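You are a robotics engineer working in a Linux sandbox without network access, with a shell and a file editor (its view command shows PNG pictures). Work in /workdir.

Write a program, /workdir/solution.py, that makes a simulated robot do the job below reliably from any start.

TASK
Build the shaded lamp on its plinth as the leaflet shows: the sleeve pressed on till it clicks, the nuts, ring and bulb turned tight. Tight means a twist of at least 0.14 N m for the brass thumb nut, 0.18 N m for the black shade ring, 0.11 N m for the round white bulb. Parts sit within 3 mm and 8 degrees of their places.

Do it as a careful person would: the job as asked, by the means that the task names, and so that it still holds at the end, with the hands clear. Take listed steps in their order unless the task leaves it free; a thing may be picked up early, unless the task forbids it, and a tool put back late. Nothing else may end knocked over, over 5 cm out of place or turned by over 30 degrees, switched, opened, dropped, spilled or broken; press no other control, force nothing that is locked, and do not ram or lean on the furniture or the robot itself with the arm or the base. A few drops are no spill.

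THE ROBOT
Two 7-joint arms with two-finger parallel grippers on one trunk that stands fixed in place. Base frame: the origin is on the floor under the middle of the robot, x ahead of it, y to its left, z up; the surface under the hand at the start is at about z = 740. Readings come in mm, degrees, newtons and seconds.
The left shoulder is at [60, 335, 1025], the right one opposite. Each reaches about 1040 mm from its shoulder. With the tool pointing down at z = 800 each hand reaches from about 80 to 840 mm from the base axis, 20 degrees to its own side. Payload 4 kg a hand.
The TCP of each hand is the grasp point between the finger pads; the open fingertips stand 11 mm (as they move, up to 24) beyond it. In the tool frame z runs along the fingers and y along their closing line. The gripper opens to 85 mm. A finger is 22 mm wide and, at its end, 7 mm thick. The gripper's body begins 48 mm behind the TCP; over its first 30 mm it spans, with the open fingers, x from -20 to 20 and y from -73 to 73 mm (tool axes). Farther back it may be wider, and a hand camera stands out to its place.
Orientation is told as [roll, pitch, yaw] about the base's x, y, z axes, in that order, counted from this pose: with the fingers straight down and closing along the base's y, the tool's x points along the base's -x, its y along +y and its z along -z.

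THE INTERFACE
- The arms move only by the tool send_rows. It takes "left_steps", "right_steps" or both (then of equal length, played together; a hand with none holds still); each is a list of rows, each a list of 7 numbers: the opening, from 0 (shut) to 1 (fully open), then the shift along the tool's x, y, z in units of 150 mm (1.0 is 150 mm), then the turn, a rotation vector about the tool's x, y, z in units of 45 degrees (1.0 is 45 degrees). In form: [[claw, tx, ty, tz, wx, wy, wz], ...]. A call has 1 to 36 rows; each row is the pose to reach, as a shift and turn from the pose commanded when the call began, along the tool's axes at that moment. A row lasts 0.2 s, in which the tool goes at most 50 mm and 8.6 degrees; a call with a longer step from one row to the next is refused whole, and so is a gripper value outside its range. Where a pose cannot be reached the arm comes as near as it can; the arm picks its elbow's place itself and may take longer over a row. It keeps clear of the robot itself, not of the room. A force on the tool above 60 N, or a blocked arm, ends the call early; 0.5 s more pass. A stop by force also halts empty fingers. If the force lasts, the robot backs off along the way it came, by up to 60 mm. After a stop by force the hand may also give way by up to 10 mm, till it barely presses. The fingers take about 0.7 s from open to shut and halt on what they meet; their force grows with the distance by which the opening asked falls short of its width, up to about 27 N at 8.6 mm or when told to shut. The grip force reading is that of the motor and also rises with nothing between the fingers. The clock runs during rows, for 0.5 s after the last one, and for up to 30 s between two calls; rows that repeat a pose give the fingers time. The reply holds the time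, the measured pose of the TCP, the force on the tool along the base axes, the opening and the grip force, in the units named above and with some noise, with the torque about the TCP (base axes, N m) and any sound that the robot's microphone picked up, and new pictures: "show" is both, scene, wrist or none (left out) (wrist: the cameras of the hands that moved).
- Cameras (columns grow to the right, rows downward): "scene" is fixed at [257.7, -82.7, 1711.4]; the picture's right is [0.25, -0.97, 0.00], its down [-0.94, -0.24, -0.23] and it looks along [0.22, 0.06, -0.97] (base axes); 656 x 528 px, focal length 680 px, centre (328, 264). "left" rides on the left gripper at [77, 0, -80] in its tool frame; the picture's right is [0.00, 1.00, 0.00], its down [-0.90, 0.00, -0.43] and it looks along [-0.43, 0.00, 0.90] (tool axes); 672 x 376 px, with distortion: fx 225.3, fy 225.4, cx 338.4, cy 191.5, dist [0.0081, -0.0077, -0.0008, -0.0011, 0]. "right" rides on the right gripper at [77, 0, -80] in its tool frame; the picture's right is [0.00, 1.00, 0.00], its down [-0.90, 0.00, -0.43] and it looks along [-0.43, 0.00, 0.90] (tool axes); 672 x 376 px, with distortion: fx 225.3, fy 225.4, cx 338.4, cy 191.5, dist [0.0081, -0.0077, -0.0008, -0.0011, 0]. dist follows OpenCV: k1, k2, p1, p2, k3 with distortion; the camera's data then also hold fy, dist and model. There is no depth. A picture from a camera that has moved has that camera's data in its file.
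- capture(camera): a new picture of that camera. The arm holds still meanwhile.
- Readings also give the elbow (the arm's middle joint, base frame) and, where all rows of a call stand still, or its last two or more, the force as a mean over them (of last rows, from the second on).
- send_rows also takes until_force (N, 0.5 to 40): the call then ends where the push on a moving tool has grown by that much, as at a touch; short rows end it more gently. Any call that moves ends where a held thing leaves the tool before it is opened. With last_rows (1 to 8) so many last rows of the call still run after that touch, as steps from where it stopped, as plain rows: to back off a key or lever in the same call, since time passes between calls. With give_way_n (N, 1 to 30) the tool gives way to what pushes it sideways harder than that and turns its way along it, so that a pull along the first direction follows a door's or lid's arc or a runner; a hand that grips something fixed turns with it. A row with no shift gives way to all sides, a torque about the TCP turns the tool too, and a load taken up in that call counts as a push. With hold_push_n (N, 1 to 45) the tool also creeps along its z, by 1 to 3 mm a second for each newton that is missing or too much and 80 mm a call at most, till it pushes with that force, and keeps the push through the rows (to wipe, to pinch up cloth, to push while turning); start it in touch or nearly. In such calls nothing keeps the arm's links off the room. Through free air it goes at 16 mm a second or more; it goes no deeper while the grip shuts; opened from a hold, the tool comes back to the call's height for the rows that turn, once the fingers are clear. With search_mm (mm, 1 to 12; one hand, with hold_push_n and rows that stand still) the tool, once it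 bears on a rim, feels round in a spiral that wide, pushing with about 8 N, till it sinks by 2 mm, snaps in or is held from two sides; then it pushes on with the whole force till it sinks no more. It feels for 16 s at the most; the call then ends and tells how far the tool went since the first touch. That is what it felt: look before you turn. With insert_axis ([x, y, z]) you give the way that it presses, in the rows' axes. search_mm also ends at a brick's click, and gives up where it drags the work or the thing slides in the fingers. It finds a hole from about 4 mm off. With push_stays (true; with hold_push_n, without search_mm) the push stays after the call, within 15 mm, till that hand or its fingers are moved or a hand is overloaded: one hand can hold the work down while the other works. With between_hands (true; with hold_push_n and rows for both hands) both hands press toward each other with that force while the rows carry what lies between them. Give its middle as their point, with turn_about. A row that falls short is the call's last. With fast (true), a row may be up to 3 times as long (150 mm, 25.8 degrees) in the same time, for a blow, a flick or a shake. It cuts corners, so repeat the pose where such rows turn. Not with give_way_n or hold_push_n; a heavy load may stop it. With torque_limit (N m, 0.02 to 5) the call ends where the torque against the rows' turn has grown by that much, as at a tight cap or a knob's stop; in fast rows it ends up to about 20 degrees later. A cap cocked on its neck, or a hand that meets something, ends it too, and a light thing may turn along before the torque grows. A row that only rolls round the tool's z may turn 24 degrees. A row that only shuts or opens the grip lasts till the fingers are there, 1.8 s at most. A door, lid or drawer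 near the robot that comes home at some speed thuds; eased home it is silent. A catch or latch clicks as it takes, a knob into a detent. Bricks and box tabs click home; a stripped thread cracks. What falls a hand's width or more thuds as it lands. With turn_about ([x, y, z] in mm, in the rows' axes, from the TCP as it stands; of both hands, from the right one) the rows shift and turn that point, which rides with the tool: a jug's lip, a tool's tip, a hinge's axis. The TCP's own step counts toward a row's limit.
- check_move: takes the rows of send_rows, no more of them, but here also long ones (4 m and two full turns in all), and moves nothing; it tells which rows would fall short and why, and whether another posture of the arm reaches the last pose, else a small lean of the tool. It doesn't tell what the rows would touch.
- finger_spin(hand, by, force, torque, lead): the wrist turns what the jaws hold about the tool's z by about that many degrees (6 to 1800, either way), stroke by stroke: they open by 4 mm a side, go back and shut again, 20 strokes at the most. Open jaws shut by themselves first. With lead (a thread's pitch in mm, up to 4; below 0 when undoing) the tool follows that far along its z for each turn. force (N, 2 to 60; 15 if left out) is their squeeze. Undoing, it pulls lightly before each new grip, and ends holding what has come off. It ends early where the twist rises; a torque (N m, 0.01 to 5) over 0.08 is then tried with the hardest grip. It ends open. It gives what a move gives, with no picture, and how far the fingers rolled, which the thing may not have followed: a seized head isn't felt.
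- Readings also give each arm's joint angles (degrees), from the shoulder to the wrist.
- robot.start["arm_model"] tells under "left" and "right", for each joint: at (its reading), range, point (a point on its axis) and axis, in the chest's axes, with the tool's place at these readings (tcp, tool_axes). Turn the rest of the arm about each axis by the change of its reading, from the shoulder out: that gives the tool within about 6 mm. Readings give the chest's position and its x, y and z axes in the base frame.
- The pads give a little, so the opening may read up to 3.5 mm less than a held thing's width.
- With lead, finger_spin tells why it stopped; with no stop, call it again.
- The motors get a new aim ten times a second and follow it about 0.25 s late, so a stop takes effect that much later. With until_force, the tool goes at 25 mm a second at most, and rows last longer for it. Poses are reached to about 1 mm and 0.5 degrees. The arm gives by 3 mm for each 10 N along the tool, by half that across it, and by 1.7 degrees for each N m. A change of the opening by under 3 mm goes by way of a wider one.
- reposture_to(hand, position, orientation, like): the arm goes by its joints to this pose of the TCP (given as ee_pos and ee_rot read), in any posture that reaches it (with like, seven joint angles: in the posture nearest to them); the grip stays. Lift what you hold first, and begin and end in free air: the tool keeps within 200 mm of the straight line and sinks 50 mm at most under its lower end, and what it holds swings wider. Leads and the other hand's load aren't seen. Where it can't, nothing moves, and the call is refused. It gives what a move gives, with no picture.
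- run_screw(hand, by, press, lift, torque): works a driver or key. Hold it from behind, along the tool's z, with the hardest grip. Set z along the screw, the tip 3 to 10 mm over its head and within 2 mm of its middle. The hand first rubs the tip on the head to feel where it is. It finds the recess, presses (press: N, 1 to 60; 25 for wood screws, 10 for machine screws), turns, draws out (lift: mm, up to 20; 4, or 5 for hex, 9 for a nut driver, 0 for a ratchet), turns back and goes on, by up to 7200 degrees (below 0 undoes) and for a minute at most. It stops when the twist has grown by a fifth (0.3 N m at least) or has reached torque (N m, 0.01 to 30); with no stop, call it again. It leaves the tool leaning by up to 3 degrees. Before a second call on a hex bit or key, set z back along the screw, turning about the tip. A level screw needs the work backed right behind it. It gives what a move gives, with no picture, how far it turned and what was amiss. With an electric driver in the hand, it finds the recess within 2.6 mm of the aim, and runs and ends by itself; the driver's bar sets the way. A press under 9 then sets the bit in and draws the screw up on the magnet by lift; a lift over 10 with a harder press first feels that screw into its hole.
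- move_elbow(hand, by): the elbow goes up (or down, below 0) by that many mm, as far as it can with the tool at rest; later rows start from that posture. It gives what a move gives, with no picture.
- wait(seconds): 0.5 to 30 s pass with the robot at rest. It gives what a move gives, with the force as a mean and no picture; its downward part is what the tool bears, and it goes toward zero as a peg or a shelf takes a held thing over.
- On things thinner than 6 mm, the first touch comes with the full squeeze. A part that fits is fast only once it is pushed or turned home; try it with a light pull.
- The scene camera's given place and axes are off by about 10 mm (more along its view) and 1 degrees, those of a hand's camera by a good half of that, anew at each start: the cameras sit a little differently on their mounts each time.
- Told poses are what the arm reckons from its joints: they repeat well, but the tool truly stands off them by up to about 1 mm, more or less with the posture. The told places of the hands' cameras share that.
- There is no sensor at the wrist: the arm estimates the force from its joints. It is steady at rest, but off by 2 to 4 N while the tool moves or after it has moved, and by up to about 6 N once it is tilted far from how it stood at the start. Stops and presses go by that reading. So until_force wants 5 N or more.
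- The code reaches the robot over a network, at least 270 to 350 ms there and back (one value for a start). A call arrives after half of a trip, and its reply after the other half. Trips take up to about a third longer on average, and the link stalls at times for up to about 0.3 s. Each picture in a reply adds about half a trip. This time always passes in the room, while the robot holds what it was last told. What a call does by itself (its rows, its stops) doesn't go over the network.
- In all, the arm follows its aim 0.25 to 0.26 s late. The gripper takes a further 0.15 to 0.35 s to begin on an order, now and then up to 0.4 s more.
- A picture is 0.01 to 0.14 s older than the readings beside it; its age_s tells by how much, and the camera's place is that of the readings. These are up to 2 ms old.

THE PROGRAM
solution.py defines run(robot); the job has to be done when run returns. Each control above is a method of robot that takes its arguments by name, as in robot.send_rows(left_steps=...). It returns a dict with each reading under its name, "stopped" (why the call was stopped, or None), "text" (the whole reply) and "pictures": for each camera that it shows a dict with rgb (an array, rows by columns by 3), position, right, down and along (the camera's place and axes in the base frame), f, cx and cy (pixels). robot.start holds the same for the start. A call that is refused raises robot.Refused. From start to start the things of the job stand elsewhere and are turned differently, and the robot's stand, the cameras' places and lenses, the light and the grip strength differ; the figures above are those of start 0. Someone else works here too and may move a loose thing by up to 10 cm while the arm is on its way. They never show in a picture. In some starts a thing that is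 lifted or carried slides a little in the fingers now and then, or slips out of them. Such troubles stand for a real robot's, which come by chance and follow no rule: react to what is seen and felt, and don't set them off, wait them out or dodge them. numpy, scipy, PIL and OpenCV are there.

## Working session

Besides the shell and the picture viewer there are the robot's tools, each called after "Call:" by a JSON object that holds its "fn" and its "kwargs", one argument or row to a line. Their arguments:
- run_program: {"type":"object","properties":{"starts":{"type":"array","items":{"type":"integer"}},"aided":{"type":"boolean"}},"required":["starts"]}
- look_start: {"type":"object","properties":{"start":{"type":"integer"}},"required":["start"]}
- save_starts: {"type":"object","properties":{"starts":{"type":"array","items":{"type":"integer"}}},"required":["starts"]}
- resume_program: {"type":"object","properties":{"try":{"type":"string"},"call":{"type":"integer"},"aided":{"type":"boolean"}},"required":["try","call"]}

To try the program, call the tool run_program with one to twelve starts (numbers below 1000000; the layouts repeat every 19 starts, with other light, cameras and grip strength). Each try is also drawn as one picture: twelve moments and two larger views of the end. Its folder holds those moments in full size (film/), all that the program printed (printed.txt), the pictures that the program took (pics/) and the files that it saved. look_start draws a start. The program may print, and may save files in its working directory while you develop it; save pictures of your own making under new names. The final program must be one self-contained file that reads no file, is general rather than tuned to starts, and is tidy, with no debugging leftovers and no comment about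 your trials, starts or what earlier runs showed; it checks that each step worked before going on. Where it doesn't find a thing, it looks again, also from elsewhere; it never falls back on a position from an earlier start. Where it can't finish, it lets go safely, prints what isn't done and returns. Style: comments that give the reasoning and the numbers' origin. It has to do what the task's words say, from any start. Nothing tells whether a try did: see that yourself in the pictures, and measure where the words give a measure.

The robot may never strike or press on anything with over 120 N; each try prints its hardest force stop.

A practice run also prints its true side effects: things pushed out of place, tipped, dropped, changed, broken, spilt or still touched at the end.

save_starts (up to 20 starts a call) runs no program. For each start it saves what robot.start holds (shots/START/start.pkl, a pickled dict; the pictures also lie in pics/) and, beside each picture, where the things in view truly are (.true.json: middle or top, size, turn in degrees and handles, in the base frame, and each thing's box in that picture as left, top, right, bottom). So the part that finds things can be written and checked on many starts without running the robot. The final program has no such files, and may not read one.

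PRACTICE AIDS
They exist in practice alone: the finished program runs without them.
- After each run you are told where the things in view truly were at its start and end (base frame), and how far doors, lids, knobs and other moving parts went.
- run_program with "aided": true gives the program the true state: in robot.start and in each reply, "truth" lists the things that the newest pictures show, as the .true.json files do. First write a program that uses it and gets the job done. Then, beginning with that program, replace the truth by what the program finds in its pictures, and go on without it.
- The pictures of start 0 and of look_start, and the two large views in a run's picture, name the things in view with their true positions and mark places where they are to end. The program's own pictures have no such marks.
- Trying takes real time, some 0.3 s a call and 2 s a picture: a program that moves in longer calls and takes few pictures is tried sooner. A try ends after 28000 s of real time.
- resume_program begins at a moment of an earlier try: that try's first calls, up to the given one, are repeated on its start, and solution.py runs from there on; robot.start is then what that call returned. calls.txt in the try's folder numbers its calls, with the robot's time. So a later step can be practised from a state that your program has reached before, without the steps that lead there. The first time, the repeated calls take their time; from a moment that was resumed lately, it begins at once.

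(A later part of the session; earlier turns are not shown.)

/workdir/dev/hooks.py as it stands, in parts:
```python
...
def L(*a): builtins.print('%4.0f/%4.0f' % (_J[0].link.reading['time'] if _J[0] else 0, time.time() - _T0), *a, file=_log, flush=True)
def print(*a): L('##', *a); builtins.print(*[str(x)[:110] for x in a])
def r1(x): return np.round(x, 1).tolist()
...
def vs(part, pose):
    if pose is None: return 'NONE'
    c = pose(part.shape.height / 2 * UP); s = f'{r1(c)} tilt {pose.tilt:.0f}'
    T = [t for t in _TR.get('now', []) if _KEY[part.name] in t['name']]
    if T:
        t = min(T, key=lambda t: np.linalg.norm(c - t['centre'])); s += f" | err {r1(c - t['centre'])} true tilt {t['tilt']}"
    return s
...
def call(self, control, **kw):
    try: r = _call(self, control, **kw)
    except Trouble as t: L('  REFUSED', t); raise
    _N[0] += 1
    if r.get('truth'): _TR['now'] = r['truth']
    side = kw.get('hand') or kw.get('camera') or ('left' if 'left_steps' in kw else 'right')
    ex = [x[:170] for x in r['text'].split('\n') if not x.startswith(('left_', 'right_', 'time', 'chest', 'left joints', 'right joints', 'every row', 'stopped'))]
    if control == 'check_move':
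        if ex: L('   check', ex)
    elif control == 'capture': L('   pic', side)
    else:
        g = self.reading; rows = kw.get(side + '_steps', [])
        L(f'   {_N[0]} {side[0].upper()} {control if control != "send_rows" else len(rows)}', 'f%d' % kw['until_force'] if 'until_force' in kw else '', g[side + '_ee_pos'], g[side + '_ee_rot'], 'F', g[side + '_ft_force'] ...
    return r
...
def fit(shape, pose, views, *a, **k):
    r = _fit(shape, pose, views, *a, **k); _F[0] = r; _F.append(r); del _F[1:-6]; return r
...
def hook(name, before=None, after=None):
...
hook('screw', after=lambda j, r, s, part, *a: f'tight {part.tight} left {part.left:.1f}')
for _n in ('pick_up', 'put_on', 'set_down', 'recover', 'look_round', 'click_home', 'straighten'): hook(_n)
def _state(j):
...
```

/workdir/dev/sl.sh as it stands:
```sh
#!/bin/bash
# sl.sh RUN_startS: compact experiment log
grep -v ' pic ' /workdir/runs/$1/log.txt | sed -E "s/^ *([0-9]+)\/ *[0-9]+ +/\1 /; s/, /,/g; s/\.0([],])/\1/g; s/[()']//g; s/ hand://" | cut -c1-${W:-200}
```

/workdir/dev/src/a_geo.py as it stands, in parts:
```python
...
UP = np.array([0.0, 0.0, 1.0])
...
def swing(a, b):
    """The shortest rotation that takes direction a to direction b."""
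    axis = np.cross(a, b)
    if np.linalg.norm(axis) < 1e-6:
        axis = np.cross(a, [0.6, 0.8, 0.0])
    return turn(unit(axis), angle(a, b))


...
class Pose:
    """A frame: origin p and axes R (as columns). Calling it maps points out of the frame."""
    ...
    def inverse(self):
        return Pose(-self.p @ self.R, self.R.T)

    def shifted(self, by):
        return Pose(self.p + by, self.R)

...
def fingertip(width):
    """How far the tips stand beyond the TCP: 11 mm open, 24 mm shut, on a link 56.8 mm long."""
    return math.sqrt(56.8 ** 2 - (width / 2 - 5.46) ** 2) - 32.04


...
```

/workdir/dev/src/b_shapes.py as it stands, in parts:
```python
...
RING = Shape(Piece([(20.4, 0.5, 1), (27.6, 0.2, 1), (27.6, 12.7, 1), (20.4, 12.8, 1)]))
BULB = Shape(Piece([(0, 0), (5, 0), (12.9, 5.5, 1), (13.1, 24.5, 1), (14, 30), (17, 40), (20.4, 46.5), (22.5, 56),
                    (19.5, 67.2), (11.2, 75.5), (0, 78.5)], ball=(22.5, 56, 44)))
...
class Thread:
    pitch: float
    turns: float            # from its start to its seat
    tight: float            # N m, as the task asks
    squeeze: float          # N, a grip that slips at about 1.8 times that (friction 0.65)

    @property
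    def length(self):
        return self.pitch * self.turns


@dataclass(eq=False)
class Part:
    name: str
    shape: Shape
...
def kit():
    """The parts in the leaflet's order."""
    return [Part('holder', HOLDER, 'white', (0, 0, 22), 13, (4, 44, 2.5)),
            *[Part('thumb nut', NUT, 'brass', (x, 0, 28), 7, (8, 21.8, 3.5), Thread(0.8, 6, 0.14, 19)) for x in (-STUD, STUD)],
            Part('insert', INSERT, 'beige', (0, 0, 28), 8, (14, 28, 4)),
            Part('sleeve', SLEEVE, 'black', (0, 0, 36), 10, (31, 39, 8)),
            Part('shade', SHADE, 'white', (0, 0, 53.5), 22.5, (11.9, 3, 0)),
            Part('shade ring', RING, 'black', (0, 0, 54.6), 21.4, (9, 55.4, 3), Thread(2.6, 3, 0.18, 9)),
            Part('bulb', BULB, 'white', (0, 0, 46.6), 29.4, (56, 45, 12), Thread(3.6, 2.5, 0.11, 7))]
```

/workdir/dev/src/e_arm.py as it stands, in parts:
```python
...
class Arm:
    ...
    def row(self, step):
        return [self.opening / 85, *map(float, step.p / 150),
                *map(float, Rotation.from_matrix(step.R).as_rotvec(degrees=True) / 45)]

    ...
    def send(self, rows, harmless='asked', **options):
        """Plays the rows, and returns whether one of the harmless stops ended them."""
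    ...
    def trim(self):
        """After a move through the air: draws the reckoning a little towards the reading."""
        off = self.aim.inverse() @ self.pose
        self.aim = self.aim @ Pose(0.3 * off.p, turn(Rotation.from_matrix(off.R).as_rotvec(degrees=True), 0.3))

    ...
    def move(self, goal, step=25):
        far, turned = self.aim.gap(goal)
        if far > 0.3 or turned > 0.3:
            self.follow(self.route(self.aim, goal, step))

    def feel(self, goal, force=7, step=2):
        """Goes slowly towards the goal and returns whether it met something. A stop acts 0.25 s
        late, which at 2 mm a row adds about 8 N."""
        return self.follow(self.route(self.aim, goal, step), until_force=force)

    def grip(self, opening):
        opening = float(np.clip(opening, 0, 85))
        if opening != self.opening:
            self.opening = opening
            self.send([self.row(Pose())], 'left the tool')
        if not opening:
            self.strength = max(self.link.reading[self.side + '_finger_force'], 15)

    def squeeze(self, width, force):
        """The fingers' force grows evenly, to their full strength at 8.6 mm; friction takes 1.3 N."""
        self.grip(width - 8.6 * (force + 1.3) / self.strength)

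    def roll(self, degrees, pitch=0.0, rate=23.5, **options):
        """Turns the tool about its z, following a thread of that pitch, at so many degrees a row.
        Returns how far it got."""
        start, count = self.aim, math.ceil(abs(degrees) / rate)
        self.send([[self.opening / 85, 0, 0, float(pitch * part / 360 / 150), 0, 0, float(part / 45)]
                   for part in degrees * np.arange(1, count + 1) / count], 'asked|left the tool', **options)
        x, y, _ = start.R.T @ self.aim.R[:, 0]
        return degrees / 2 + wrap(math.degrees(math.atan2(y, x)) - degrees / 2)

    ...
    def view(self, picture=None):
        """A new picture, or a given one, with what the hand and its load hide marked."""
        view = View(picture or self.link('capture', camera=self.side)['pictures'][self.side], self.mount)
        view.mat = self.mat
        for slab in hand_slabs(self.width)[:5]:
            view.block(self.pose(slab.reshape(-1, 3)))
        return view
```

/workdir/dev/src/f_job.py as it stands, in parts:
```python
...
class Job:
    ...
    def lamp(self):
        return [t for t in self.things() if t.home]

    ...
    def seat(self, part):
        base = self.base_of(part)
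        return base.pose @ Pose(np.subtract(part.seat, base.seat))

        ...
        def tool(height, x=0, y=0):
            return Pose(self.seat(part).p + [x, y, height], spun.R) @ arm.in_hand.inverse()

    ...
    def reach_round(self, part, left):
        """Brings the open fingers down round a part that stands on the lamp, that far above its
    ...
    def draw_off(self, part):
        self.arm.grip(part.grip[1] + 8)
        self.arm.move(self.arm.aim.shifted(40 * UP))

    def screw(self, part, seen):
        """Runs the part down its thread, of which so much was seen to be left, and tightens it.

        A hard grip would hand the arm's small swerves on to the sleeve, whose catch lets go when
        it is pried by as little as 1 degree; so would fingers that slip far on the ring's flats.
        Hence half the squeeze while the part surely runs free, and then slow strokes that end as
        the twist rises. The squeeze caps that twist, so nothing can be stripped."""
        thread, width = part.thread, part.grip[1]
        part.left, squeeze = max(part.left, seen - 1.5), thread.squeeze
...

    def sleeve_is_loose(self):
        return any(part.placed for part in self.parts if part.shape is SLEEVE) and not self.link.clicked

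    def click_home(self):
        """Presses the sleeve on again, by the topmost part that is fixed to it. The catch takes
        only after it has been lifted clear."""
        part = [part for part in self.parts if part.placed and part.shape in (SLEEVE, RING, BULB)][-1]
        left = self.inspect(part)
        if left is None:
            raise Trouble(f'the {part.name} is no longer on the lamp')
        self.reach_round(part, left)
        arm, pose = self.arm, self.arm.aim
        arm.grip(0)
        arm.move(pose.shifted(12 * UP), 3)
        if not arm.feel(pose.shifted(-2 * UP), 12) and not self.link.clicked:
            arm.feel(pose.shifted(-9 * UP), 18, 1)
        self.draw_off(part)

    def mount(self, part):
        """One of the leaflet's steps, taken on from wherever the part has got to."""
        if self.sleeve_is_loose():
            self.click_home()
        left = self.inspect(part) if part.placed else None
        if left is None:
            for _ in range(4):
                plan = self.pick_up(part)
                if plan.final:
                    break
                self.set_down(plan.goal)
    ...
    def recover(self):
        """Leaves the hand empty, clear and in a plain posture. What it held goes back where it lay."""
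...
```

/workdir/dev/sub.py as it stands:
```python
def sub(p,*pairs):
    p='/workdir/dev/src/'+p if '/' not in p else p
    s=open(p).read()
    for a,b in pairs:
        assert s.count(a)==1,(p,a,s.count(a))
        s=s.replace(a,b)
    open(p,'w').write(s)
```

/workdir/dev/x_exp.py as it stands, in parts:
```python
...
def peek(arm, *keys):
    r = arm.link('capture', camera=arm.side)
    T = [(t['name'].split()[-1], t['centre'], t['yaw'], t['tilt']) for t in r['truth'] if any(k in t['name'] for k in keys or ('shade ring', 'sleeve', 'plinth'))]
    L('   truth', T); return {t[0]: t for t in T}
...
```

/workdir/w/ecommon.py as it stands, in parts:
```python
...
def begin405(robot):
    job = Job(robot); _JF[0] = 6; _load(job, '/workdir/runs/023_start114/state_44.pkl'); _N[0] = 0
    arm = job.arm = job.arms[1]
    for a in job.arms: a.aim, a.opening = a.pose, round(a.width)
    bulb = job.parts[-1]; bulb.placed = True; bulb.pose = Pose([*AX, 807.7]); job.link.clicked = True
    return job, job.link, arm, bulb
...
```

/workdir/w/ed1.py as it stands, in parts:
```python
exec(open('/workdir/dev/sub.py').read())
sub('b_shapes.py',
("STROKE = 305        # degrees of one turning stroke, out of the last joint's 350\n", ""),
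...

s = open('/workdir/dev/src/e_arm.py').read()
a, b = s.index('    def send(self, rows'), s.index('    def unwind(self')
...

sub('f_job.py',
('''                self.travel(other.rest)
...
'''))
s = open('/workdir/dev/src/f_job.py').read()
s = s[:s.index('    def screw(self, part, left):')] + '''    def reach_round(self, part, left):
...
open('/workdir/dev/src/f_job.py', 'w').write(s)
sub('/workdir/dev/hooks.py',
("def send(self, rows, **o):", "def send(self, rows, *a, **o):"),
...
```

```bash
cd /workdir
grep -n -i -E "nut|spin|torque|Tz" runs/005_start14/printed.txt | cut -c1-220 | tail -50; W=200 dev/sl.sh 018_start114 | grep -B3 -A3 finger_spin | head -40
```

```text
6:   truth nut [([420.0, 163.0, 758.0], 52.0, 0), ([575.0, 5.0, 797.0], 111.0, 1)]
7:down t51/88 [574.8, 5.4, 811.0] [-0.2, -0.3, -55.5] F [0.2, 0.6, 2.5] Tz 0.08 w 20.5 ff 19.5 j7 -124.1 stopped in row 6 (left hand): the force on the tool changed by as much as was asked 
8:turn t57/108 [575.7, 5.8, 810.7] [-0.3, -0.2, -15.6] F [0.0, 3.3, 0.5] Tz 0.01 w 20.5 ff 20.0 j7 130.3  
9:   truth nut [([420.0, 163.0, 758.0], 52.0, 0), ([575.0, 6.0, 790.0], 142.0, 0)]
10:open t59/111 [575.3, 5.6, 810.2] [-0.3, -0.3, -15.5] F [0.0, 0.4, 1.2] Tz 0.05 w 29.5 ff 0.1 j7 130.1  
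11:back t64/117 [575.8, 4.6, 810.3] [0.2, -0.5, -85.5] F [0.6, -0.2, 0.8] Tz -0.05 w 29.5 ff 0.1 j7 -93.9  
12:shut t65/119 [575.1, 4.7, 810.5] [0.1, -0.4, -85.6] F [-1.0, 0.0, 0.8] Tz 0.05 w 22.0 ff 19.7 j7 -93.8  
13:turn t71/134 [575.5, 5.4, 809.7] [0.0, -0.3, -45.9] F [-0.9, 1.1, 2.3] Tz -0.03 w 22.0 ff 20.2 j7 157.5  
14:   truth nut [([420.0, 163.0, 758.0], 52.0, 0), ([575.0, 6.0, 789.0], -177.0, 0)]
15:open t72/137 [575.2, 5.3, 809.2] [0.0, -0.3, -45.8] F [-0.3, 0.1, 0.5] Tz 0.13 w 29.9 ff 0.1 j7 157.3  
16:back t78/143 [575.0, 5.3, 809.2] [0.2, -0.3, -88.2] F [0.2, 0.7, 0.8] Tz -0.01 w 29.9 ff 0.0 j7 -90.0  
17:shut t80/146 [574.6, 5.0, 809.5] [0.0, -0.4, -88.5] F [-1.5, 1.3, 0.2] Tz -0.07 w 22.0 ff 19.9 j7 -89.9  
18:turn t85/163 [575.2, 5.4, 808.8] [0.1, -0.3, -48.4] F [0.8, 1.5, 1.0] Tz -0.12 w 22.0 ff 19.5 j7 159.4  
19:   truth nut [([420.0, 163.0, 758.0], 52.0, 0), ([575.0, 6.0, 789.0], -136.0, 0)]
20:open t87/166 [575.1, 5.3, 808.9] [0.1, -0.3, -48.2] F [0.9, 0.4, 0.5] Tz -0.08 w 29.9 ff 0.1 j7 159.3  
21:back t92/171 [575.4, 4.5, 808.6] [0.0, -0.3, -88.7] F [-0.8, -0.3, 0.5] Tz -0.05 w 29.9 ff 0.0 j7 -91.9  
22:shut t94/174 [575.2, 5.0, 808.3] [-0.2, -0.3, -88.9] F [0.2, 0.6, -0.1] Tz -0.01 w 22.0 ff 19.5 j7 -91.7  
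23:turn t99/192 [575.3, 5.2, 807.7] [-0.1, -0.4, -48.9] F [-0.2, 1.1, 1.3] Tz -0.03 w 22.0 ff 20.2 j7 158.2  
24:   truth nut [([420.0, 163.0, 758.0], 52.0, 0), ([575.0, 6.0, 788.0], -96.0, 0)]
25:open t101/196 [575.3, 5.2, 807.7] [-0.1, -0.4, -48.9] F [0.2, 0.5, 0.7] Tz 0.07 w 29.9 ff 0.0 j7 158.2  
26:back t107/201 [575.1, 4.7, 807.3] [0.2, -0.3, -90.5] F [-1.2, 0.2, -0.3] Tz -0.01 w 29.9 ff 0.0 j7 -89.0  
27:shut t108/204 [575.1, 5.1, 807.2] [0.1, -0.4, -90.8] F [-0.7, 0.0, 1.9] Tz 0.03 w 22.0 ff 19.8 j7 -88.8  
28:turn t114/227 [575.7, 5.4, 806.7] [0.0, -0.2, -50.8] F [-0.5, 0.6, 0.9] Tz -0.03 w 21.6 ff 19.7 j7 161.5  
29:   truth nut [([420.0, 163.0, 758.0], 52.0, 0), ([575.0, 6.0, 788.0], -56.0, 0)]
30:open t116/233 [575.0, 5.3, 806.4] [-0.1, -0.3, -50.8] F [-1.6, -0.2, 1.4] Tz -0.02 w 29.9 ff 0.0 j7 161.3  
31:back t122/242 [575.4, 4.8, 806.9] [0.1, -0.4, -89.3] F [0.3, 1.2, 1.4] Tz -0.05 w 29.5 ff 0.0 j7 -96.1  
32:shut t123/246 [575.1, 4.9, 806.5] [-0.1, -0.3, -89.5] F [-0.2, 0.9, 1.0] Tz -0.01 w 21.6 ff 19.8 j7 -96.0  
33:turn t129/273 [576.0, 5.9, 805.7] [-0.1, -0.2, -49.8] F [-1.5, 3.2, 0.4] Tz -0.03 w 20.5 ff 19.8 j7 161.1  
34:   truth nut [([420.0, 163.0, 758.0], 52.0, 0), ([576.0, 6.0, 787.0], -26.0, 0)]
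35:open t130/278 [575.1, 5.0, 805.7] [-0.1, -0.2, -49.3] F [-0.3, 0.7, -0.6] Tz -0.03 w 29.5 ff 0.0 j7 160.5  
36:back t136/289 [575.5, 5.3, 806.0] [0.3, -0.3, -88.8] F [0.5, 0.3, 0.5] Tz -0.02 w 29.5 ff 0.0 j7 -90.6  
37:shut t137/293 [575.5, 5.3, 805.6] [0.3, -0.3, -89.0] F [0.5, -0.8, 0.2] Tz 0.03 w 20.5 ff 19.4 j7 -90.5  
38:turn t142/316 [574.6, 5.8, 805.1] [0.1, -0.2, 5.1] F [-2.6, 2.0, 0.4] Tz -0.18 w 20.5 ff 20.0 j7 116.6 stopped in row 13 (left hand): the torque grew by the amount asked 
39:   truth nut [([420.0, 163.0, 758.0], 52.0, 0), ([574.0, 6.0, 786.0], 71.0, 0)]
40:still t144/323 [575.1, 5.7, 805.1] [0.1, -0.2, 5.3] F [-1.8, 1.4, 0.8] Tz -0.23 w 20.5 ff 19.5 j7 116.5  
41:finger_spin t155/362 [575.1, 6.2, 805.3] [0.2, -0.1, -1.1] F [0.4, 2.0, -0.1] Tz -0.06 w 31.3 ff 0.0 j7 122.5 the twist at the wrist rose to the torque asked for ['fingers rolled: 2.0', 'strokes: 2']
42:up t156/367 [575.0, 5.8, 855.2] [0.1, -0.2, -1.1] F [-0.3, 0.3, -0.5] Tz -0.02 w 31.7 ff 0.1 j7 124.4  
43:   truth nut [([420.0, 163.0, 758.0], 52.0, 0), ([576.0, 6.0, 786.0], 67.0, 0)]
44:at insert t163/374 [551.9, 89.9, 785.8] [0.1, 0.1, 0.1] F [-0.8, -0.4, 0.5] Tz 0.01 w 50.4 ff 0.1 j7 120.9  
45:shut t165/379 [551.9, 89.8, 786.2] [0.1, 0.1, 0.1] F [-0.2, 0.1, 1.2] Tz 0.0 w 28.1 ff 19.7 j7 120.9  
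46:over t172/392 [574.7, -40.3, 824.3] [-0.1, 0.0, 89.7] F [-0.8, 0.6, 0.2] Tz 0.06 w 28.1 ff 19.7 j7 41.0  
48:down t175/399 [575.2, -40.3, 814.3] [-0.1, 0.0, 89.7] F [0.9, 0.1, 2.4] Tz 0.01 w 28.1 ff 19.5 j7 40.2 stopped in row 7 (left hand): the force on the tool changed by as much as was asked 
51:at sleeve t183/411 [468.1, 103.9, 794.3] [0.0, 0.4, 90.1] F [0.5, 0.3, 0.6] Tz 0.0 w 65.5 ff 0.1 j7 37.3  
52:shut t185/415 [468.1, 103.8, 794.3] [0.0, 0.4, 90.1] F [-0.3, 1.1, 1.3] Tz -0.01 w 38.9 ff 20.0 j7 37.3  
53:over t191/428 [574.6, -40.2, 842.0] [0.0, 0.1, 90.1] F [0.1, 0.3, -0.4] Tz -0.11 w 38.9 ff 19.6 j7 41.1  
55:down t194/436 [575.4, -40.4, 830.4] [-0.1, 0.2, 90.2] F [2.3, 0.2, 0.5] Tz 0.05 w 38.9 ff 20.4 j7 40.2 stopped in row 9 (left hand): the force on the tool changed by as much as was asked ['heard: snap']
57:push15 t196/443 [575.4, -40.4, 830.3] [-0.1, 0.2, 90.3] F [-1.1, 3.2, 14.6] Tz 0.09 w 38.9 ff 19.4 j7 40.2  
59:push25 t198/450 [575.5, -41.0, 828.2] [-0.2, 0.3, 90.4] F [-4.4, 5.0, 23.7] Tz 0.19 w 38.9 ff 19.9 j7 40.1  
61:push35 t199/456 [575.6, -41.1, 828.1] [-0.2, 0.4, 90.4] F [-7.6, 7.7, 34.4] Tz 0.15 w 38.9 ff 19.7 j7 40.1  
64:away t208/471 [402.9, 401.0, 999.8] [-0.3, 0.1, -0.3] F [-0.6, -0.5, 0.2] Tz -0.12 w 60.1 ff 0.0 j7 158.2  
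250 126 L 1  [575.4,-84.3,809.2] [-0.2,-0.2,-37.3] F [-0.2,0.1,-0.6] Tz 0.05 w 29.3 0.0 j7 151.2  
254 127 L 9  [575.2,-84.3,809.6] [0,-0.1,173.9] F [0.8,0.4,-0.2] Tz 0.27 w 29.3 0.0 j7 -8.1  
254 128 L 1  [575.3,-84.2,809.7] [0,-0.1,173.7] F [0.6,1.1,-0.7] Tz 0.16 w 29.3 0.0 j7 -7.9  
285 129 L finger_spin  [575.6,-84.4,809.3] [0.2,-0.1,50.3] F [0.2,1.2,-1.6] Tz 0.03 w 32.8 0.0 j7 98.8 the twist at the wrist rose to the torque asked for [fingers rolled: 323.0,strokes: 4]
287 130 L 1  [575.6,-84.4,809.3] [0.2,-0.1,50.3] F [0.1,1.1,-1.5] Tz 0.02 w 29.5 0.1 j7 98.8  
288 131 L 2  [575.4,-85,844.8] [0.1,-0.1,50.3] F [0.6,0.9,-0.6] Tz 0.15 w 29.5 0.0 j7 98.1  
288 < screw True
--
429 200 R 1  [574,4.2,808.2] [-0.1,0,25.3] F [-0.7,-0.4,1.2] Tz -0.14 w 29.3 0.2 j7 -152.0  
433 201 R 10  [574,4.2,808.5] [0.2,-0.1,-122.3] F [0.3,1,-0.7] Tz -0.13 w 29.3 0.1 j7 -1.5  
434 202 R 1  [573.7,3.9,809.6] [0.2,-0.1,-122.4] F [0.2,1.3,-0.9] Tz -0.15 w 29.3 0.1 j7 -1.4  
465 203 R finger_spin  [576,5,809.9] [0.1,-0.3,129.8] F [0.6,0.4,0] Tz -0.16 w 33.6 0.1 j7 -84.3 the twist at the wrist rose to the torque asked for [fingers rolled: 322.0,strokes: 4]
467 204 R 1  [575.9,5,809.9] [0.1,-0.3,129.8] F [0.5,0.5,0.1] Tz -0.15 w 29.5 0.1 j7 -84.3  
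468 205 R 2  [575.5,5,845.8] [0,-0.3,129.8] F [1.2,-1.3,-0.4] Tz -0.27 w 29.5 0.0 j7 -84.2  
468 < screw True
--
712 351 L 1  [576.4,-39.7,833.6] [-0.3,0,-39.4] F [0.6,-0.4,-0.6] Tz 0.26 w 62.4 0.1 j7 152.2  
715 352 L 10  [575.8,-40.3,833.2] [-0.2,-0.1,172.5] F [0.1,0.6,-0.2] Tz 0.05 w 62.4 0.2 j7 -1.4  
716 353 L 1  [576.1,-40.1,835] [-0.2,-0.1,172.3] F [-0.1,0.5,-0.6] Tz 0.12 w 62.4 0.1 j7 -1.3  
739 354 L finger_spin  [575.2,-39.1,834.6] [-0.3,-0.1,-7.4] F [0.8,1.2,-0.1] Tz -0.08 w 69.2 0.1 j7 144.4  [fingers rolled: 360.0,strokes: 3]
741 355 L 1  [575.2,-39.1,834.6] [-0.3,-0.1,-7.4] F [0.7,0.9,-0.2] Tz 0.02 w 63.1 0.0 j7 144.4  
742 356 L 2  [575.3,-39.2,869.5] [-0.3,-0.1,-7.4] F [1,0.4,-0.8] Tz 0.03 w 63.1 0.0 j7 144.7  
742 < screw False
--
762 371 L 8 f9 [574.4,-38.9,833.5] [0.1,-0.1,29.9] F [0.4,0.3,0.1] Tz 0.07 w 63.1 0.2 j7 109.9  
763 372 L 1  [574.5,-39,833.9] [0.1,-0.1,29.9] F [0.1,0.1,-0.2] Tz 0.05 w 63.1 0.1 j7 109.9  
766 373 L 8  [574,-39.7,834] [0.1,-0.2,-161.3] F [0.6,1.7,-0.2] Tz -0.01 w 63.1 0.1 j7 -31.0  
790 374 L finger_spin  [574.8,-39.8,833.7] [-0.2,0,18.6] F [0.9,0.1,0] Tz 0.16 w 68.5 0.1 j7 118.6  [fingers rolled: 360.0,strokes: 3]
791 375 L 1  [574.8,-39.8,833.7] [-0.2,0,18.6] F [0.7,0.4,-0.2] Tz 0.2 w 63.6 0.1 j7 118.6  
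792 376 L 2  [574.4,-39.9,869.2] [-0.3,-0.1,18.6] F [0.6,0.9,-0.5] Tz -0.03 w 63.6 0.1 j7 118.9  
792 < screw False
```

```bash
cd /workdir; cat dev/sub.py; cat > w/ed2.py <<'EOF'
import sys; sys.path.insert(0, '/workdir/dev')
from sub import sub
import re
sub('b_shapes.py',
('''    squeeze: float          # N, a grip that slips at about 1.8 times that (friction 0.65)
''', '''    light: float            # N, the grip that runs it down
    firm: float             # N, a grip that slips at about twice the twist asked (friction 0.6)
'''),
('Thread(0.8, 6, 0.14, 19)', 'Thread(0.8, 6, 0.14, 10, 20)'),
('Thread(2.6, 3, 0.18, 9)', 'Thread(2.6, 3, 0.18, 4.5, 10)'),
('(56, 45, 12), Thread(3.6, 2.5, 0.11, 7)', '(56, 44.4, 12), Thread(3.6, 2.5, 0.11, 2.6, 9.5)'))
sub('e_arm.py',
('''    @property
    def twist(self):
        """The torque against a forward roll of the upright tool."""
        return self.link.reading[self.side + '_torque'][2]
''', '''    @property
    def grip_force(self):
        return self.link.reading[self.side + '_finger_force']

    def twist(self):
        """The torque against a forward roll of the upright tool, as a mean at rest."""
        return self.link('wait', seconds=0.5)[self.side + '_torque'][2]
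'''),
("max(self.link.reading[self.side + '_finger_force'], 15)", "max(self.grip_force, 15)"),
('''        """The fingers' force grows evenly, to their full strength at 8.6 mm; friction takes 1.3 N."""
        self.grip(width - 8.6 * (force + 1.3) / self.strength)

    def roll(self, degrees, pitch=0.0, rate=23.5, **options):
        """Turns the tool about its z, following a thread of that pitch, at so many degrees a row.
        Returns how far it got."""
''', '''        """The fingers' force grows evenly, to their full strength at 8.6 mm; friction takes 1.3 N.
        They would strike a firm grip at speed, so they stop first at the least step short of it."""
        opening = width - 8.6 * (force + 1.3) / self.strength
        if force > 6:
            self.grip(opening + 3.1)
        self.grip(opening)

    def roll(self, degrees, pitch=0.0, rate=12, **options):
        """Turns the tool about its z, following a thread of that pitch, and returns how far it got.
        Above 14 degrees a row the last joint can't keep up, and the whole arm swings to help it."""
'''))
p = '/workdir/dev/src/f_job.py'; s = open(p).read()
a, b = s.index('    def screw(self'), s.index('    def sleeve_is_loose')
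s = s[:a] + '''    def find_axis(self, part):
        """Where the part's axis is, for the open hand round it, to 0.2 mm: the camera's error
        cancels between two pictures taken half a turn apart."""
        arm = self.arm
        if arm.wound < 20:
            arm.roll(25 - arm.wound)
            arm.trim()
        views = [arm.view()]
        arm.roll(-180)
        arm.trim()
        pose, share, _ = fit(part.shape, part.pose, views + [arm.view()], (2, 2, 2), (0.01,) * 3, 3, self.lamp())
        return (pose if share > 0.2 else part.pose).p[:2]

    def screw(self, part, seen):
        """Runs the part down its thread, of which so much was seen to be left, and tightens it.

        The arm's joints stick and slip by half a mm, and the sleeve's catch lets go when 3 N push
        the bulb aside, or 5 N the ring. Hence a well centred hand, and a grip light enough to
        slide while the part runs free; only the last few degrees are turned in a firm one. The
        grip caps the twist, so nothing can be stripped."""
        thread, width, smooth = part.thread, part.grip[1], part.shape is BULB
        # Light strokes end short of the seat where the pads would catch on flats, else past it.
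        margin, light, firm = -60 if smooth else 45, thread.light, thread.firm
        part.left = max(part.left, seen - 1.5)
        home, arm = self.reach_round(part, max(part.left, 0)), self.arm
        home[:2] = self.find_axis(part)
        least = min(part.left, 0) - 1.5 * thread.pitch
        for _ in range(30):
            free = part.left / thread.pitch * 360 - margin
            need = min(free, 300) if free > 20 else 30 if smooth else 90
            if arm.wound + 0.9 * need > 150 and arm.wound > -110:
                arm.roll((-135 - arm.wound) / 0.9)      # the last joint, of +-175, takes 0.9 of a roll
                arm.trim()
            arm.move(Pose(home + max(part.left, 0) * UP, swing(arm.aim.axis, -UP) @ arm.aim.R))
            if free > 20:
                # The bulb is left to slide down between the pads, which lightens the plinth.
                arm.squeeze(width, light)
                rolled = arm.roll(need, 0 if smooth else thread.pitch)
                light += np.clip(thread.light - arm.grip_force, -0.5, 1.5) * smooth
                arm.grip(width + 7)
            else:
                arm.squeeze(width, firm)
                rolled = arm.roll(14, 0, 4) if smooth else arm.roll(need, thread.pitch * (part.left > 0), 4, torque_limit=0.18)
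                # The proof: 2.5 mm more at the pads wind the arm up till they slip. The reading is
                # off by 0.1 N m, but nearly alike with the fingers shut and open.
                arm.roll(math.degrees(5 / width), 0, 5)
                twist = arm.twist()
                arm.grip(width + 7)
                twist -= arm.twist()
                part.tight = twist > thread.tight + 0.04
                if twist > thread.tight / 2:
                    firm = min(1.15 * firm, 1.5 * thread.firm)
                elif smooth:
                    margin -= 120
            part.left -= rolled / 360 * thread.pitch
            if part.tight or part.left < least or self.sleeve_is_loose():
                break
        self.draw_off(part)

''' + s[b:]
open(p, 'w').write(s)
sub('f_job.py',
('''        """Presses the sleeve on again, by the topmost part that is fixed to it. The catch takes
        only after it has been lifted clear."""''', '''        """Presses the sleeve on again. Its catch takes only after it has been lifted clear, which
        is done by the topmost part that is fixed to it."""'''),
('''        self.reach_round(part, left)
        arm, pose = self.arm, self.arm.aim
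        arm.grip(0)
        arm.move(pose.shifted(12 * UP), 3)
        if not arm.feel(pose.shifted(-2 * UP), 12) and not self.link.clicked:
            arm.feel(pose.shifted(-9 * UP), 18, 1)
        self.draw_off(part)
''', '''        self.reach_round(part, left)
        arm = self.arm
        pose = Pose([*self.find_axis(part), arm.aim.p[2]], arm.aim.R)
        arm.move(pose)
        arm.grip(0)
        arm.move(pose.shifted(12 * UP), 3)
        arm.feel(pose.shifted(-UP), 12)
        if part.shape is BULB:
            # A push through the bulb tips the sleeve, so the fingertips go past it onto the ring.
            arm.grip(48)
            ring = self.parts[-2]
            pose = pose.shifted((self.seat(ring).p[2] + RING.height + fingertip(48) - pose.p[2]) * UP)
            arm.feel(pose, 10, 3)
        if not self.link.clicked:
            arm.feel(pose.shifted(-10 * UP), 18, 1)
        arm.send([arm.row(arm.aim.inverse() @ pose.shifted(2 * UP))], 'left the tool')
        self.draw_off(part)
'''))
EOF
python w/ed2.py
python - <<'EOF'
import re
p='/workdir/dev/hooks.py'; s=open(p).read()
s=s.replace("side = kw.get('hand') or kw.get('camera') or ('left' if 'left_steps' in kw else 'right')","side = kw.get('hand') or kw.get('camera') or ('left' if 'left_steps' in kw else 'right' if 'right_steps' in kw else _J[0].arm.side)")
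s=s.replace("for _n in ('pick_up',","hook('find_axis', after=lambda j, r, s, part: f'{np.round(r, 2)} was {r1(part.pose.p)} z {_F[0][0].p[2]:.1f} share {_F[0][1]:.2f} ' + vs(part, _F[0][0]))\n_tw = Arm.twist; _TW = []\ndef twist(self):\n    _TW.append(_tw(self))\n    if len(_TW) % 2 == 0: L('  PROOF', round(_TW[-2] - _TW[-1], 2), self.link.clicked)\n    return _TW[-1]\nArm.twist = twist\nfor _n in ('pick_up',")
open(p,'w').write(s)
EOF
cat > w/e11.py <<'EOF'
def _run(robot):
    job, link, arm, bulb = begin405(robot); bulb.left = 9.0
    arm.move(arm.aim.shifted(45 * UP))
    def go():
        for attempt in range(3):
            try:
                if attempt: job.recover()
                job.mount(bulb); break
            except Trouble as t: print(t)
        peek(job.arm, *K)
    go()
    for rep in range(8):
        bulb.home = bulb.tight = False; bulb.left = -0.7
        if job.sleeve_is_loose(): job.click_home()
        job.screw(bulb, 0); L('REP', rep, bulb.tight, link.clicked)
EOF
dev/mk.sh dev/hooks.py dev/x_exp.py w/ecommon.py w/e11.py
```

```text
def sub(p,*pairs):
    p='/workdir/dev/src/'+p if '/' not in p else p
    s=open(p).read()
    for a,b in pairs:
        assert s.count(a)==1,(p,a,s.count(a))
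        s=s.replace(a,b)
    open(p,'w').write(s)
1739 solution.py
```

Call:
{"fn": "resume_program", "kwargs": {
  "try": "023_start114",
  "call": 405,
  "aided": true
}}

```text
start 114: the program ran to its end; ended at 1110 s after 180 calls; force stops 0; side effects: none; picture: runs/030_start114/film.png
truly, at the start (base frame, mm): porcelain lamp holder middle [600.0, 183.0, 759.0], turned -74.0 degrees; contact insert middle [500.0, 200.0, 761.0], turned -132.0 degrees; enamel lamp shade middle [581.0, -222.0, 763.0], turned -104.0 degrees; brass thumb nut middle [374.0, 177.0, 746.0], turned 19.0 degrees; brass thumb nut middle [477.0, -153.0, 758.0], turned -45.0 degrees; black holder sleeve middle [431.0, 95.0, 772.0], turned -157.0 degrees; black shade ring middle [440.0, -29.0, 758.0], turned 110.0 degrees; round white bulb middle [462.0, -290.0, 791.0], turned -141.0 degrees; orange pin keeper middle [535.0, -363.0, 758.0], turned -90.0 degrees; flat mains blade middle [545.0, -421.0, 766.0], turned -90.0 degrees; green circuit board middle [465.0, -425.0, 766.0], turned -90.0 degrees; lamp plinth middle [575.0, -40.0, 769.0], turned -90.0 degrees; shaded lamp work board middle [525.0, -40.0, 757.0], turned -90.0 degrees; flat mains blade middle [545.0, -459.0, 766.0], turned -90.0 degrees; shaded lamp leaflet middle [781.0, -57.0, 873.0], turned -87.0 degrees; night light back shell middle [541.0, -555.0, 783.0], turned -90.0 degrees
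truly, at the end (base frame, mm): porcelain lamp holder middle [575.0, -40.0, 781.0], turned -91.0 degrees; enamel lamp shade middle [575.0, -41.0, 816.0], turned -31.0 degrees; black holder sleeve middle [575.0, -40.0, 808.0], turned -143.0 degrees; black shade ring middle [575.0, -40.0, 813.0], turned 118.0 degrees; round white bulb middle [575.0, -40.0, 838.0], turned 40.0 degrees; lamp plinth middle [575.0, -40.0, 769.0], turned -91.0 degrees; shaded lamp work board middle [525.0, -40.0, 757.0], turned -90.0 degrees; shaded lamp leaflet middle [781.0, -57.0, 873.0], turned -87.0 degrees; orange pin keeper middle [535.0, -363.0, 758.0], turned -90.0 degrees; flat mains blade middle [545.0, -421.0, 766.0], turned -90.0 degrees; green circuit board middle [465.0, -425.0, 766.0], turned -90.0 degrees; flat mains blade middle [545.0, -459.0, 766.0], turned -90.0 degrees
```

```bash
cd /workdir; ls runs | tail -2; dev/sl.sh 030_start114 | grep -E 'REP|PROOF|< |##|!|heard|REFUSED|Error|Trace|truth| R 2[0-9] |wait'
```

```text
029_start114
030_start114
795 < find_lamp sleeve moved [0.2,0.3,0] 0.00deg share 0.42 n 228 [573.8,-39.8,808.2] tilt 0 | err [-1.2,0.2,0.2] true tilt 0
795 < inspect left 9.4 shares [0.29,0.57,0.61] [573.8,-39.8,847.5] tilt 0 | err [-1.2,0.2,0.5] true tilt 0
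809 < find_axis [574.94 -39.96] was [573.8,-39.8,808.3] z 808.7 share 0.49 [574.9,-40,847.9] tilt 0 | err [-0.1,0,0.9] true tilt 0
818 18 R 25  [574.8,-39.8,872.9] [-0.2,0,88.1] F [1.1,-0.1,1.6] Tz -0.21 w 44.8 3.0 j [-122]  
825 20 R 24  [575.3,-40.4,874.2] [0,-0.2,13] F [1.9,0.8,0.9] Tz -0.27 w 51.9 0.1 j [132]  
834 23 R 25  [574.9,-40.1,869.8] [-0.1,0.1,72.9] F [1.7,-0.9,2] Tz -0.31 w 44.8 2.8 j [-135]  
842 25 R 25  [574.2,-39.5,871] [-0.2,-0.1,13.3] F [-0.8,1.5,1.8] Tz 0.05 w 51.9 0.1 j [132]  
850 28 R 25  [574.8,-39.9,867.1] [-0.2,0.2,73] F [0.7,0.2,1.9] Tz -0.08 w 44.8 3.1 j [-135]  
858 30 R 26  [575,-39.8,867.2] [-0.2,-0.1,13.4] F [-0.3,0,2.1] Tz -0.11 w 51.9 0.0 j [132]  
870 39 R wait  [575.1,-40.6,864.6] [-0.1,0,-67] F [0.5,-1.5,3.7] Tz 0.08 w 44.8 10.4 j [59]  
873 41 R wait  [575.1,-40.6,864.6] [-0.1,0,-67.5] F [0.7,-1.3,3.2] Tz -0.18 w 51.7 0.0 j [58]  
873 PROOF 0.26 True
876 < screw tight True left -0.7
885 < find_lamp sleeve moved [0.4,0.3,0] 0.00deg share 0.40 n 226 [574.2,-39.4,808.2] tilt 0 | err [-0.8,0.6,0.2] true tilt 0
885 < inspect left 0.6 shares [0.63,0.64,0.29] [574.2,-39.4,838.7] tilt 0 | err [-0.8,0.6,0.7] true tilt 0
885 truth [sleeve,[575,-40,808],-143,0,bulb,[575,-40,838],40,0,plinth,[575,-40,769],-91,0]
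899 < find_axis [574.86 -39.9 ] was [574.2,-39.4,799.4] z 799.6 share 0.51 [574.9,-39.9,838.8] tilt 0 | err [-0.1,0.1,0.8] true tilt 0
908 64 R wait  [574.6,-40,864.6] [-0.2,0,8.9] F [0.1,0.1,1.8] Tz 0.18 w 44.8 10.5 j [128]  
911 66 R wait  [574.6,-40,864.6] [-0.2,0,8.4] F [-0.4,0,1.5] Tz -0.04 w 51.7 0.1 j [128]  
911 PROOF 0.22 True
914 < screw tight True left -0.8
914 REP 0 True True
927 < find_axis [574.91 -39.99] was [574.2,-39.4,799.4] z 799.7 share 0.43 [574.9,-40,838.9] tilt 0 | err [-0.1,-0,0.9] true tilt 0
936 80 R wait  [575,-39.9,865.1] [0.1,-0.1,13.1] F [0.8,0.2,1.7] Tz 0.12 w 44.8 10.3 j [132]  
939 82 R wait  [575,-39.9,865.1] [0.1,-0.1,12.6] F [-0.4,-0.1,1.9] Tz -0.15 w 51.7 0.1 j [132]  
939 PROOF 0.27 True
942 < screw tight True left -0.8
942 REP 1 True True
955 < find_axis [574.99 -40.06] was [574.2,-39.4,799.4] z 799.6 share 0.53 [575,-40.1,838.9] tilt 0 | err [-0,-0.1,0.9] true tilt 0
964 96 R wait  [574.5,-39.8,864.8] [-0.1,0.2,13.1] F [1,0.8,1.3] Tz 0.06 w 44.8 9.8 j [132]  
967 98 R wait  [574.5,-39.8,864.8] [-0.1,0.2,12.6] F [0.9,1.1,1.7] Tz -0.16 w 51.7 0.0 j [132]  
967 PROOF 0.22 True
970 < screw tight True left -0.8
970 REP 2 True True
984 < find_axis [574.81 -40.1 ] was [574.2,-39.4,799.4] z 799.9 share 0.48 [574.8,-40.1,839.1] tilt 0 | err [-0.2,-0.1,1.1] true tilt 0
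992 112 R wait  [575.1,-40.1,864.6] [0,0.1,13] F [0.5,0.2,2.4] Tz 0.14 w 44.8 9.4 j [132]  
995 114 R wait  [575.1,-40.1,864.6] [0,0.1,12.5] F [0.2,0.2,2.6] Tz -0.14 w 51.7 0.1 j [132]  
995 PROOF 0.28 True
998 < screw tight True left -0.8
998 REP 3 True True
1012 < find_axis [574.94 -39.97] was [574.2,-39.4,799.4] z 799.7 share 0.51 [574.9,-40,839] tilt 0 | err [-0.1,0,1] true tilt 0
1021 128 R wait  [574.2,-40.1,864.9] [0,-0.1,13] F [1.4,-0.5,-0.6] Tz 0.0 w 44.8 9.8 j [132]  
1023 130 R wait  [574.9,-40.2,865.2] [0,-0.1,12.8] F [1,-0.7,-0.6] Tz -0.16 w 51.7 0.0 j [132]  
1023 PROOF 0.16 True
1026 < screw tight True left -0.8
1026 REP 4 True True
1040 < find_axis [574.97 -40.17] was [574.2,-39.4,799.4] z 799.6 share 0.52 [575,-40.2,838.9] tilt 0 | err [-0,-0.2,0.9] true tilt 0
1048 144 R wait  [575.4,-39.9,864.9] [-0.2,0.1,13.4] F [0.6,-0.9,1.1] Tz -0.01 w 44.8 8.8 j [132]  
1051 146 R wait  [575.4,-39.9,864.9] [-0.1,0.1,12.9] F [1.1,-0.5,1.2] Tz -0.21 w 51.7 0.0 j [132]  
1051 PROOF 0.2 True
1054 < screw tight True left -0.8
1054 REP 5 True True
1068 < find_axis [574.95 -39.93] was [574.2,-39.4,799.4] z 799.7 share 0.52 [574.9,-39.9,839] tilt 0 | err [-0.1,0.1,1] true tilt 0
1076 160 R wait  [574.9,-40.1,865.2] [-0.1,0.1,13] F [0.4,0,0.3] Tz 0.15 w 44.8 9.8 j [131]  
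1079 162 R wait  [574.9,-40.1,865.2] [-0.1,0.1,12.5] F [0.6,0.1,0.2] Tz -0.09 w 51.7 0.0 j [131]  
1079 PROOF 0.24 True
1082 < screw tight True left -0.8
1082 REP 6 True True
1096 < find_axis [574.83 -40.16] was [574.2,-39.4,799.4] z 799.5 share 0.54 [574.8,-40.2,838.8] tilt 0 | err [-0.2,-0.2,0.8] true tilt 0
1104 176 R wait  [574.8,-40.1,864.7] [0,-0.2,13.5] F [3.1,-0.2,2.5] Tz 0.26 w 44.8 10.7 j [132]  
1107 178 R wait  [574.8,-40.1,864.7] [0,-0.1,13] F [3.4,0,2.7] Tz -0.02 w 51.7 0.0 j [131]  
1107 PROOF 0.28 True
1110 < screw tight True left -0.8
1110 REP 7 True True
```

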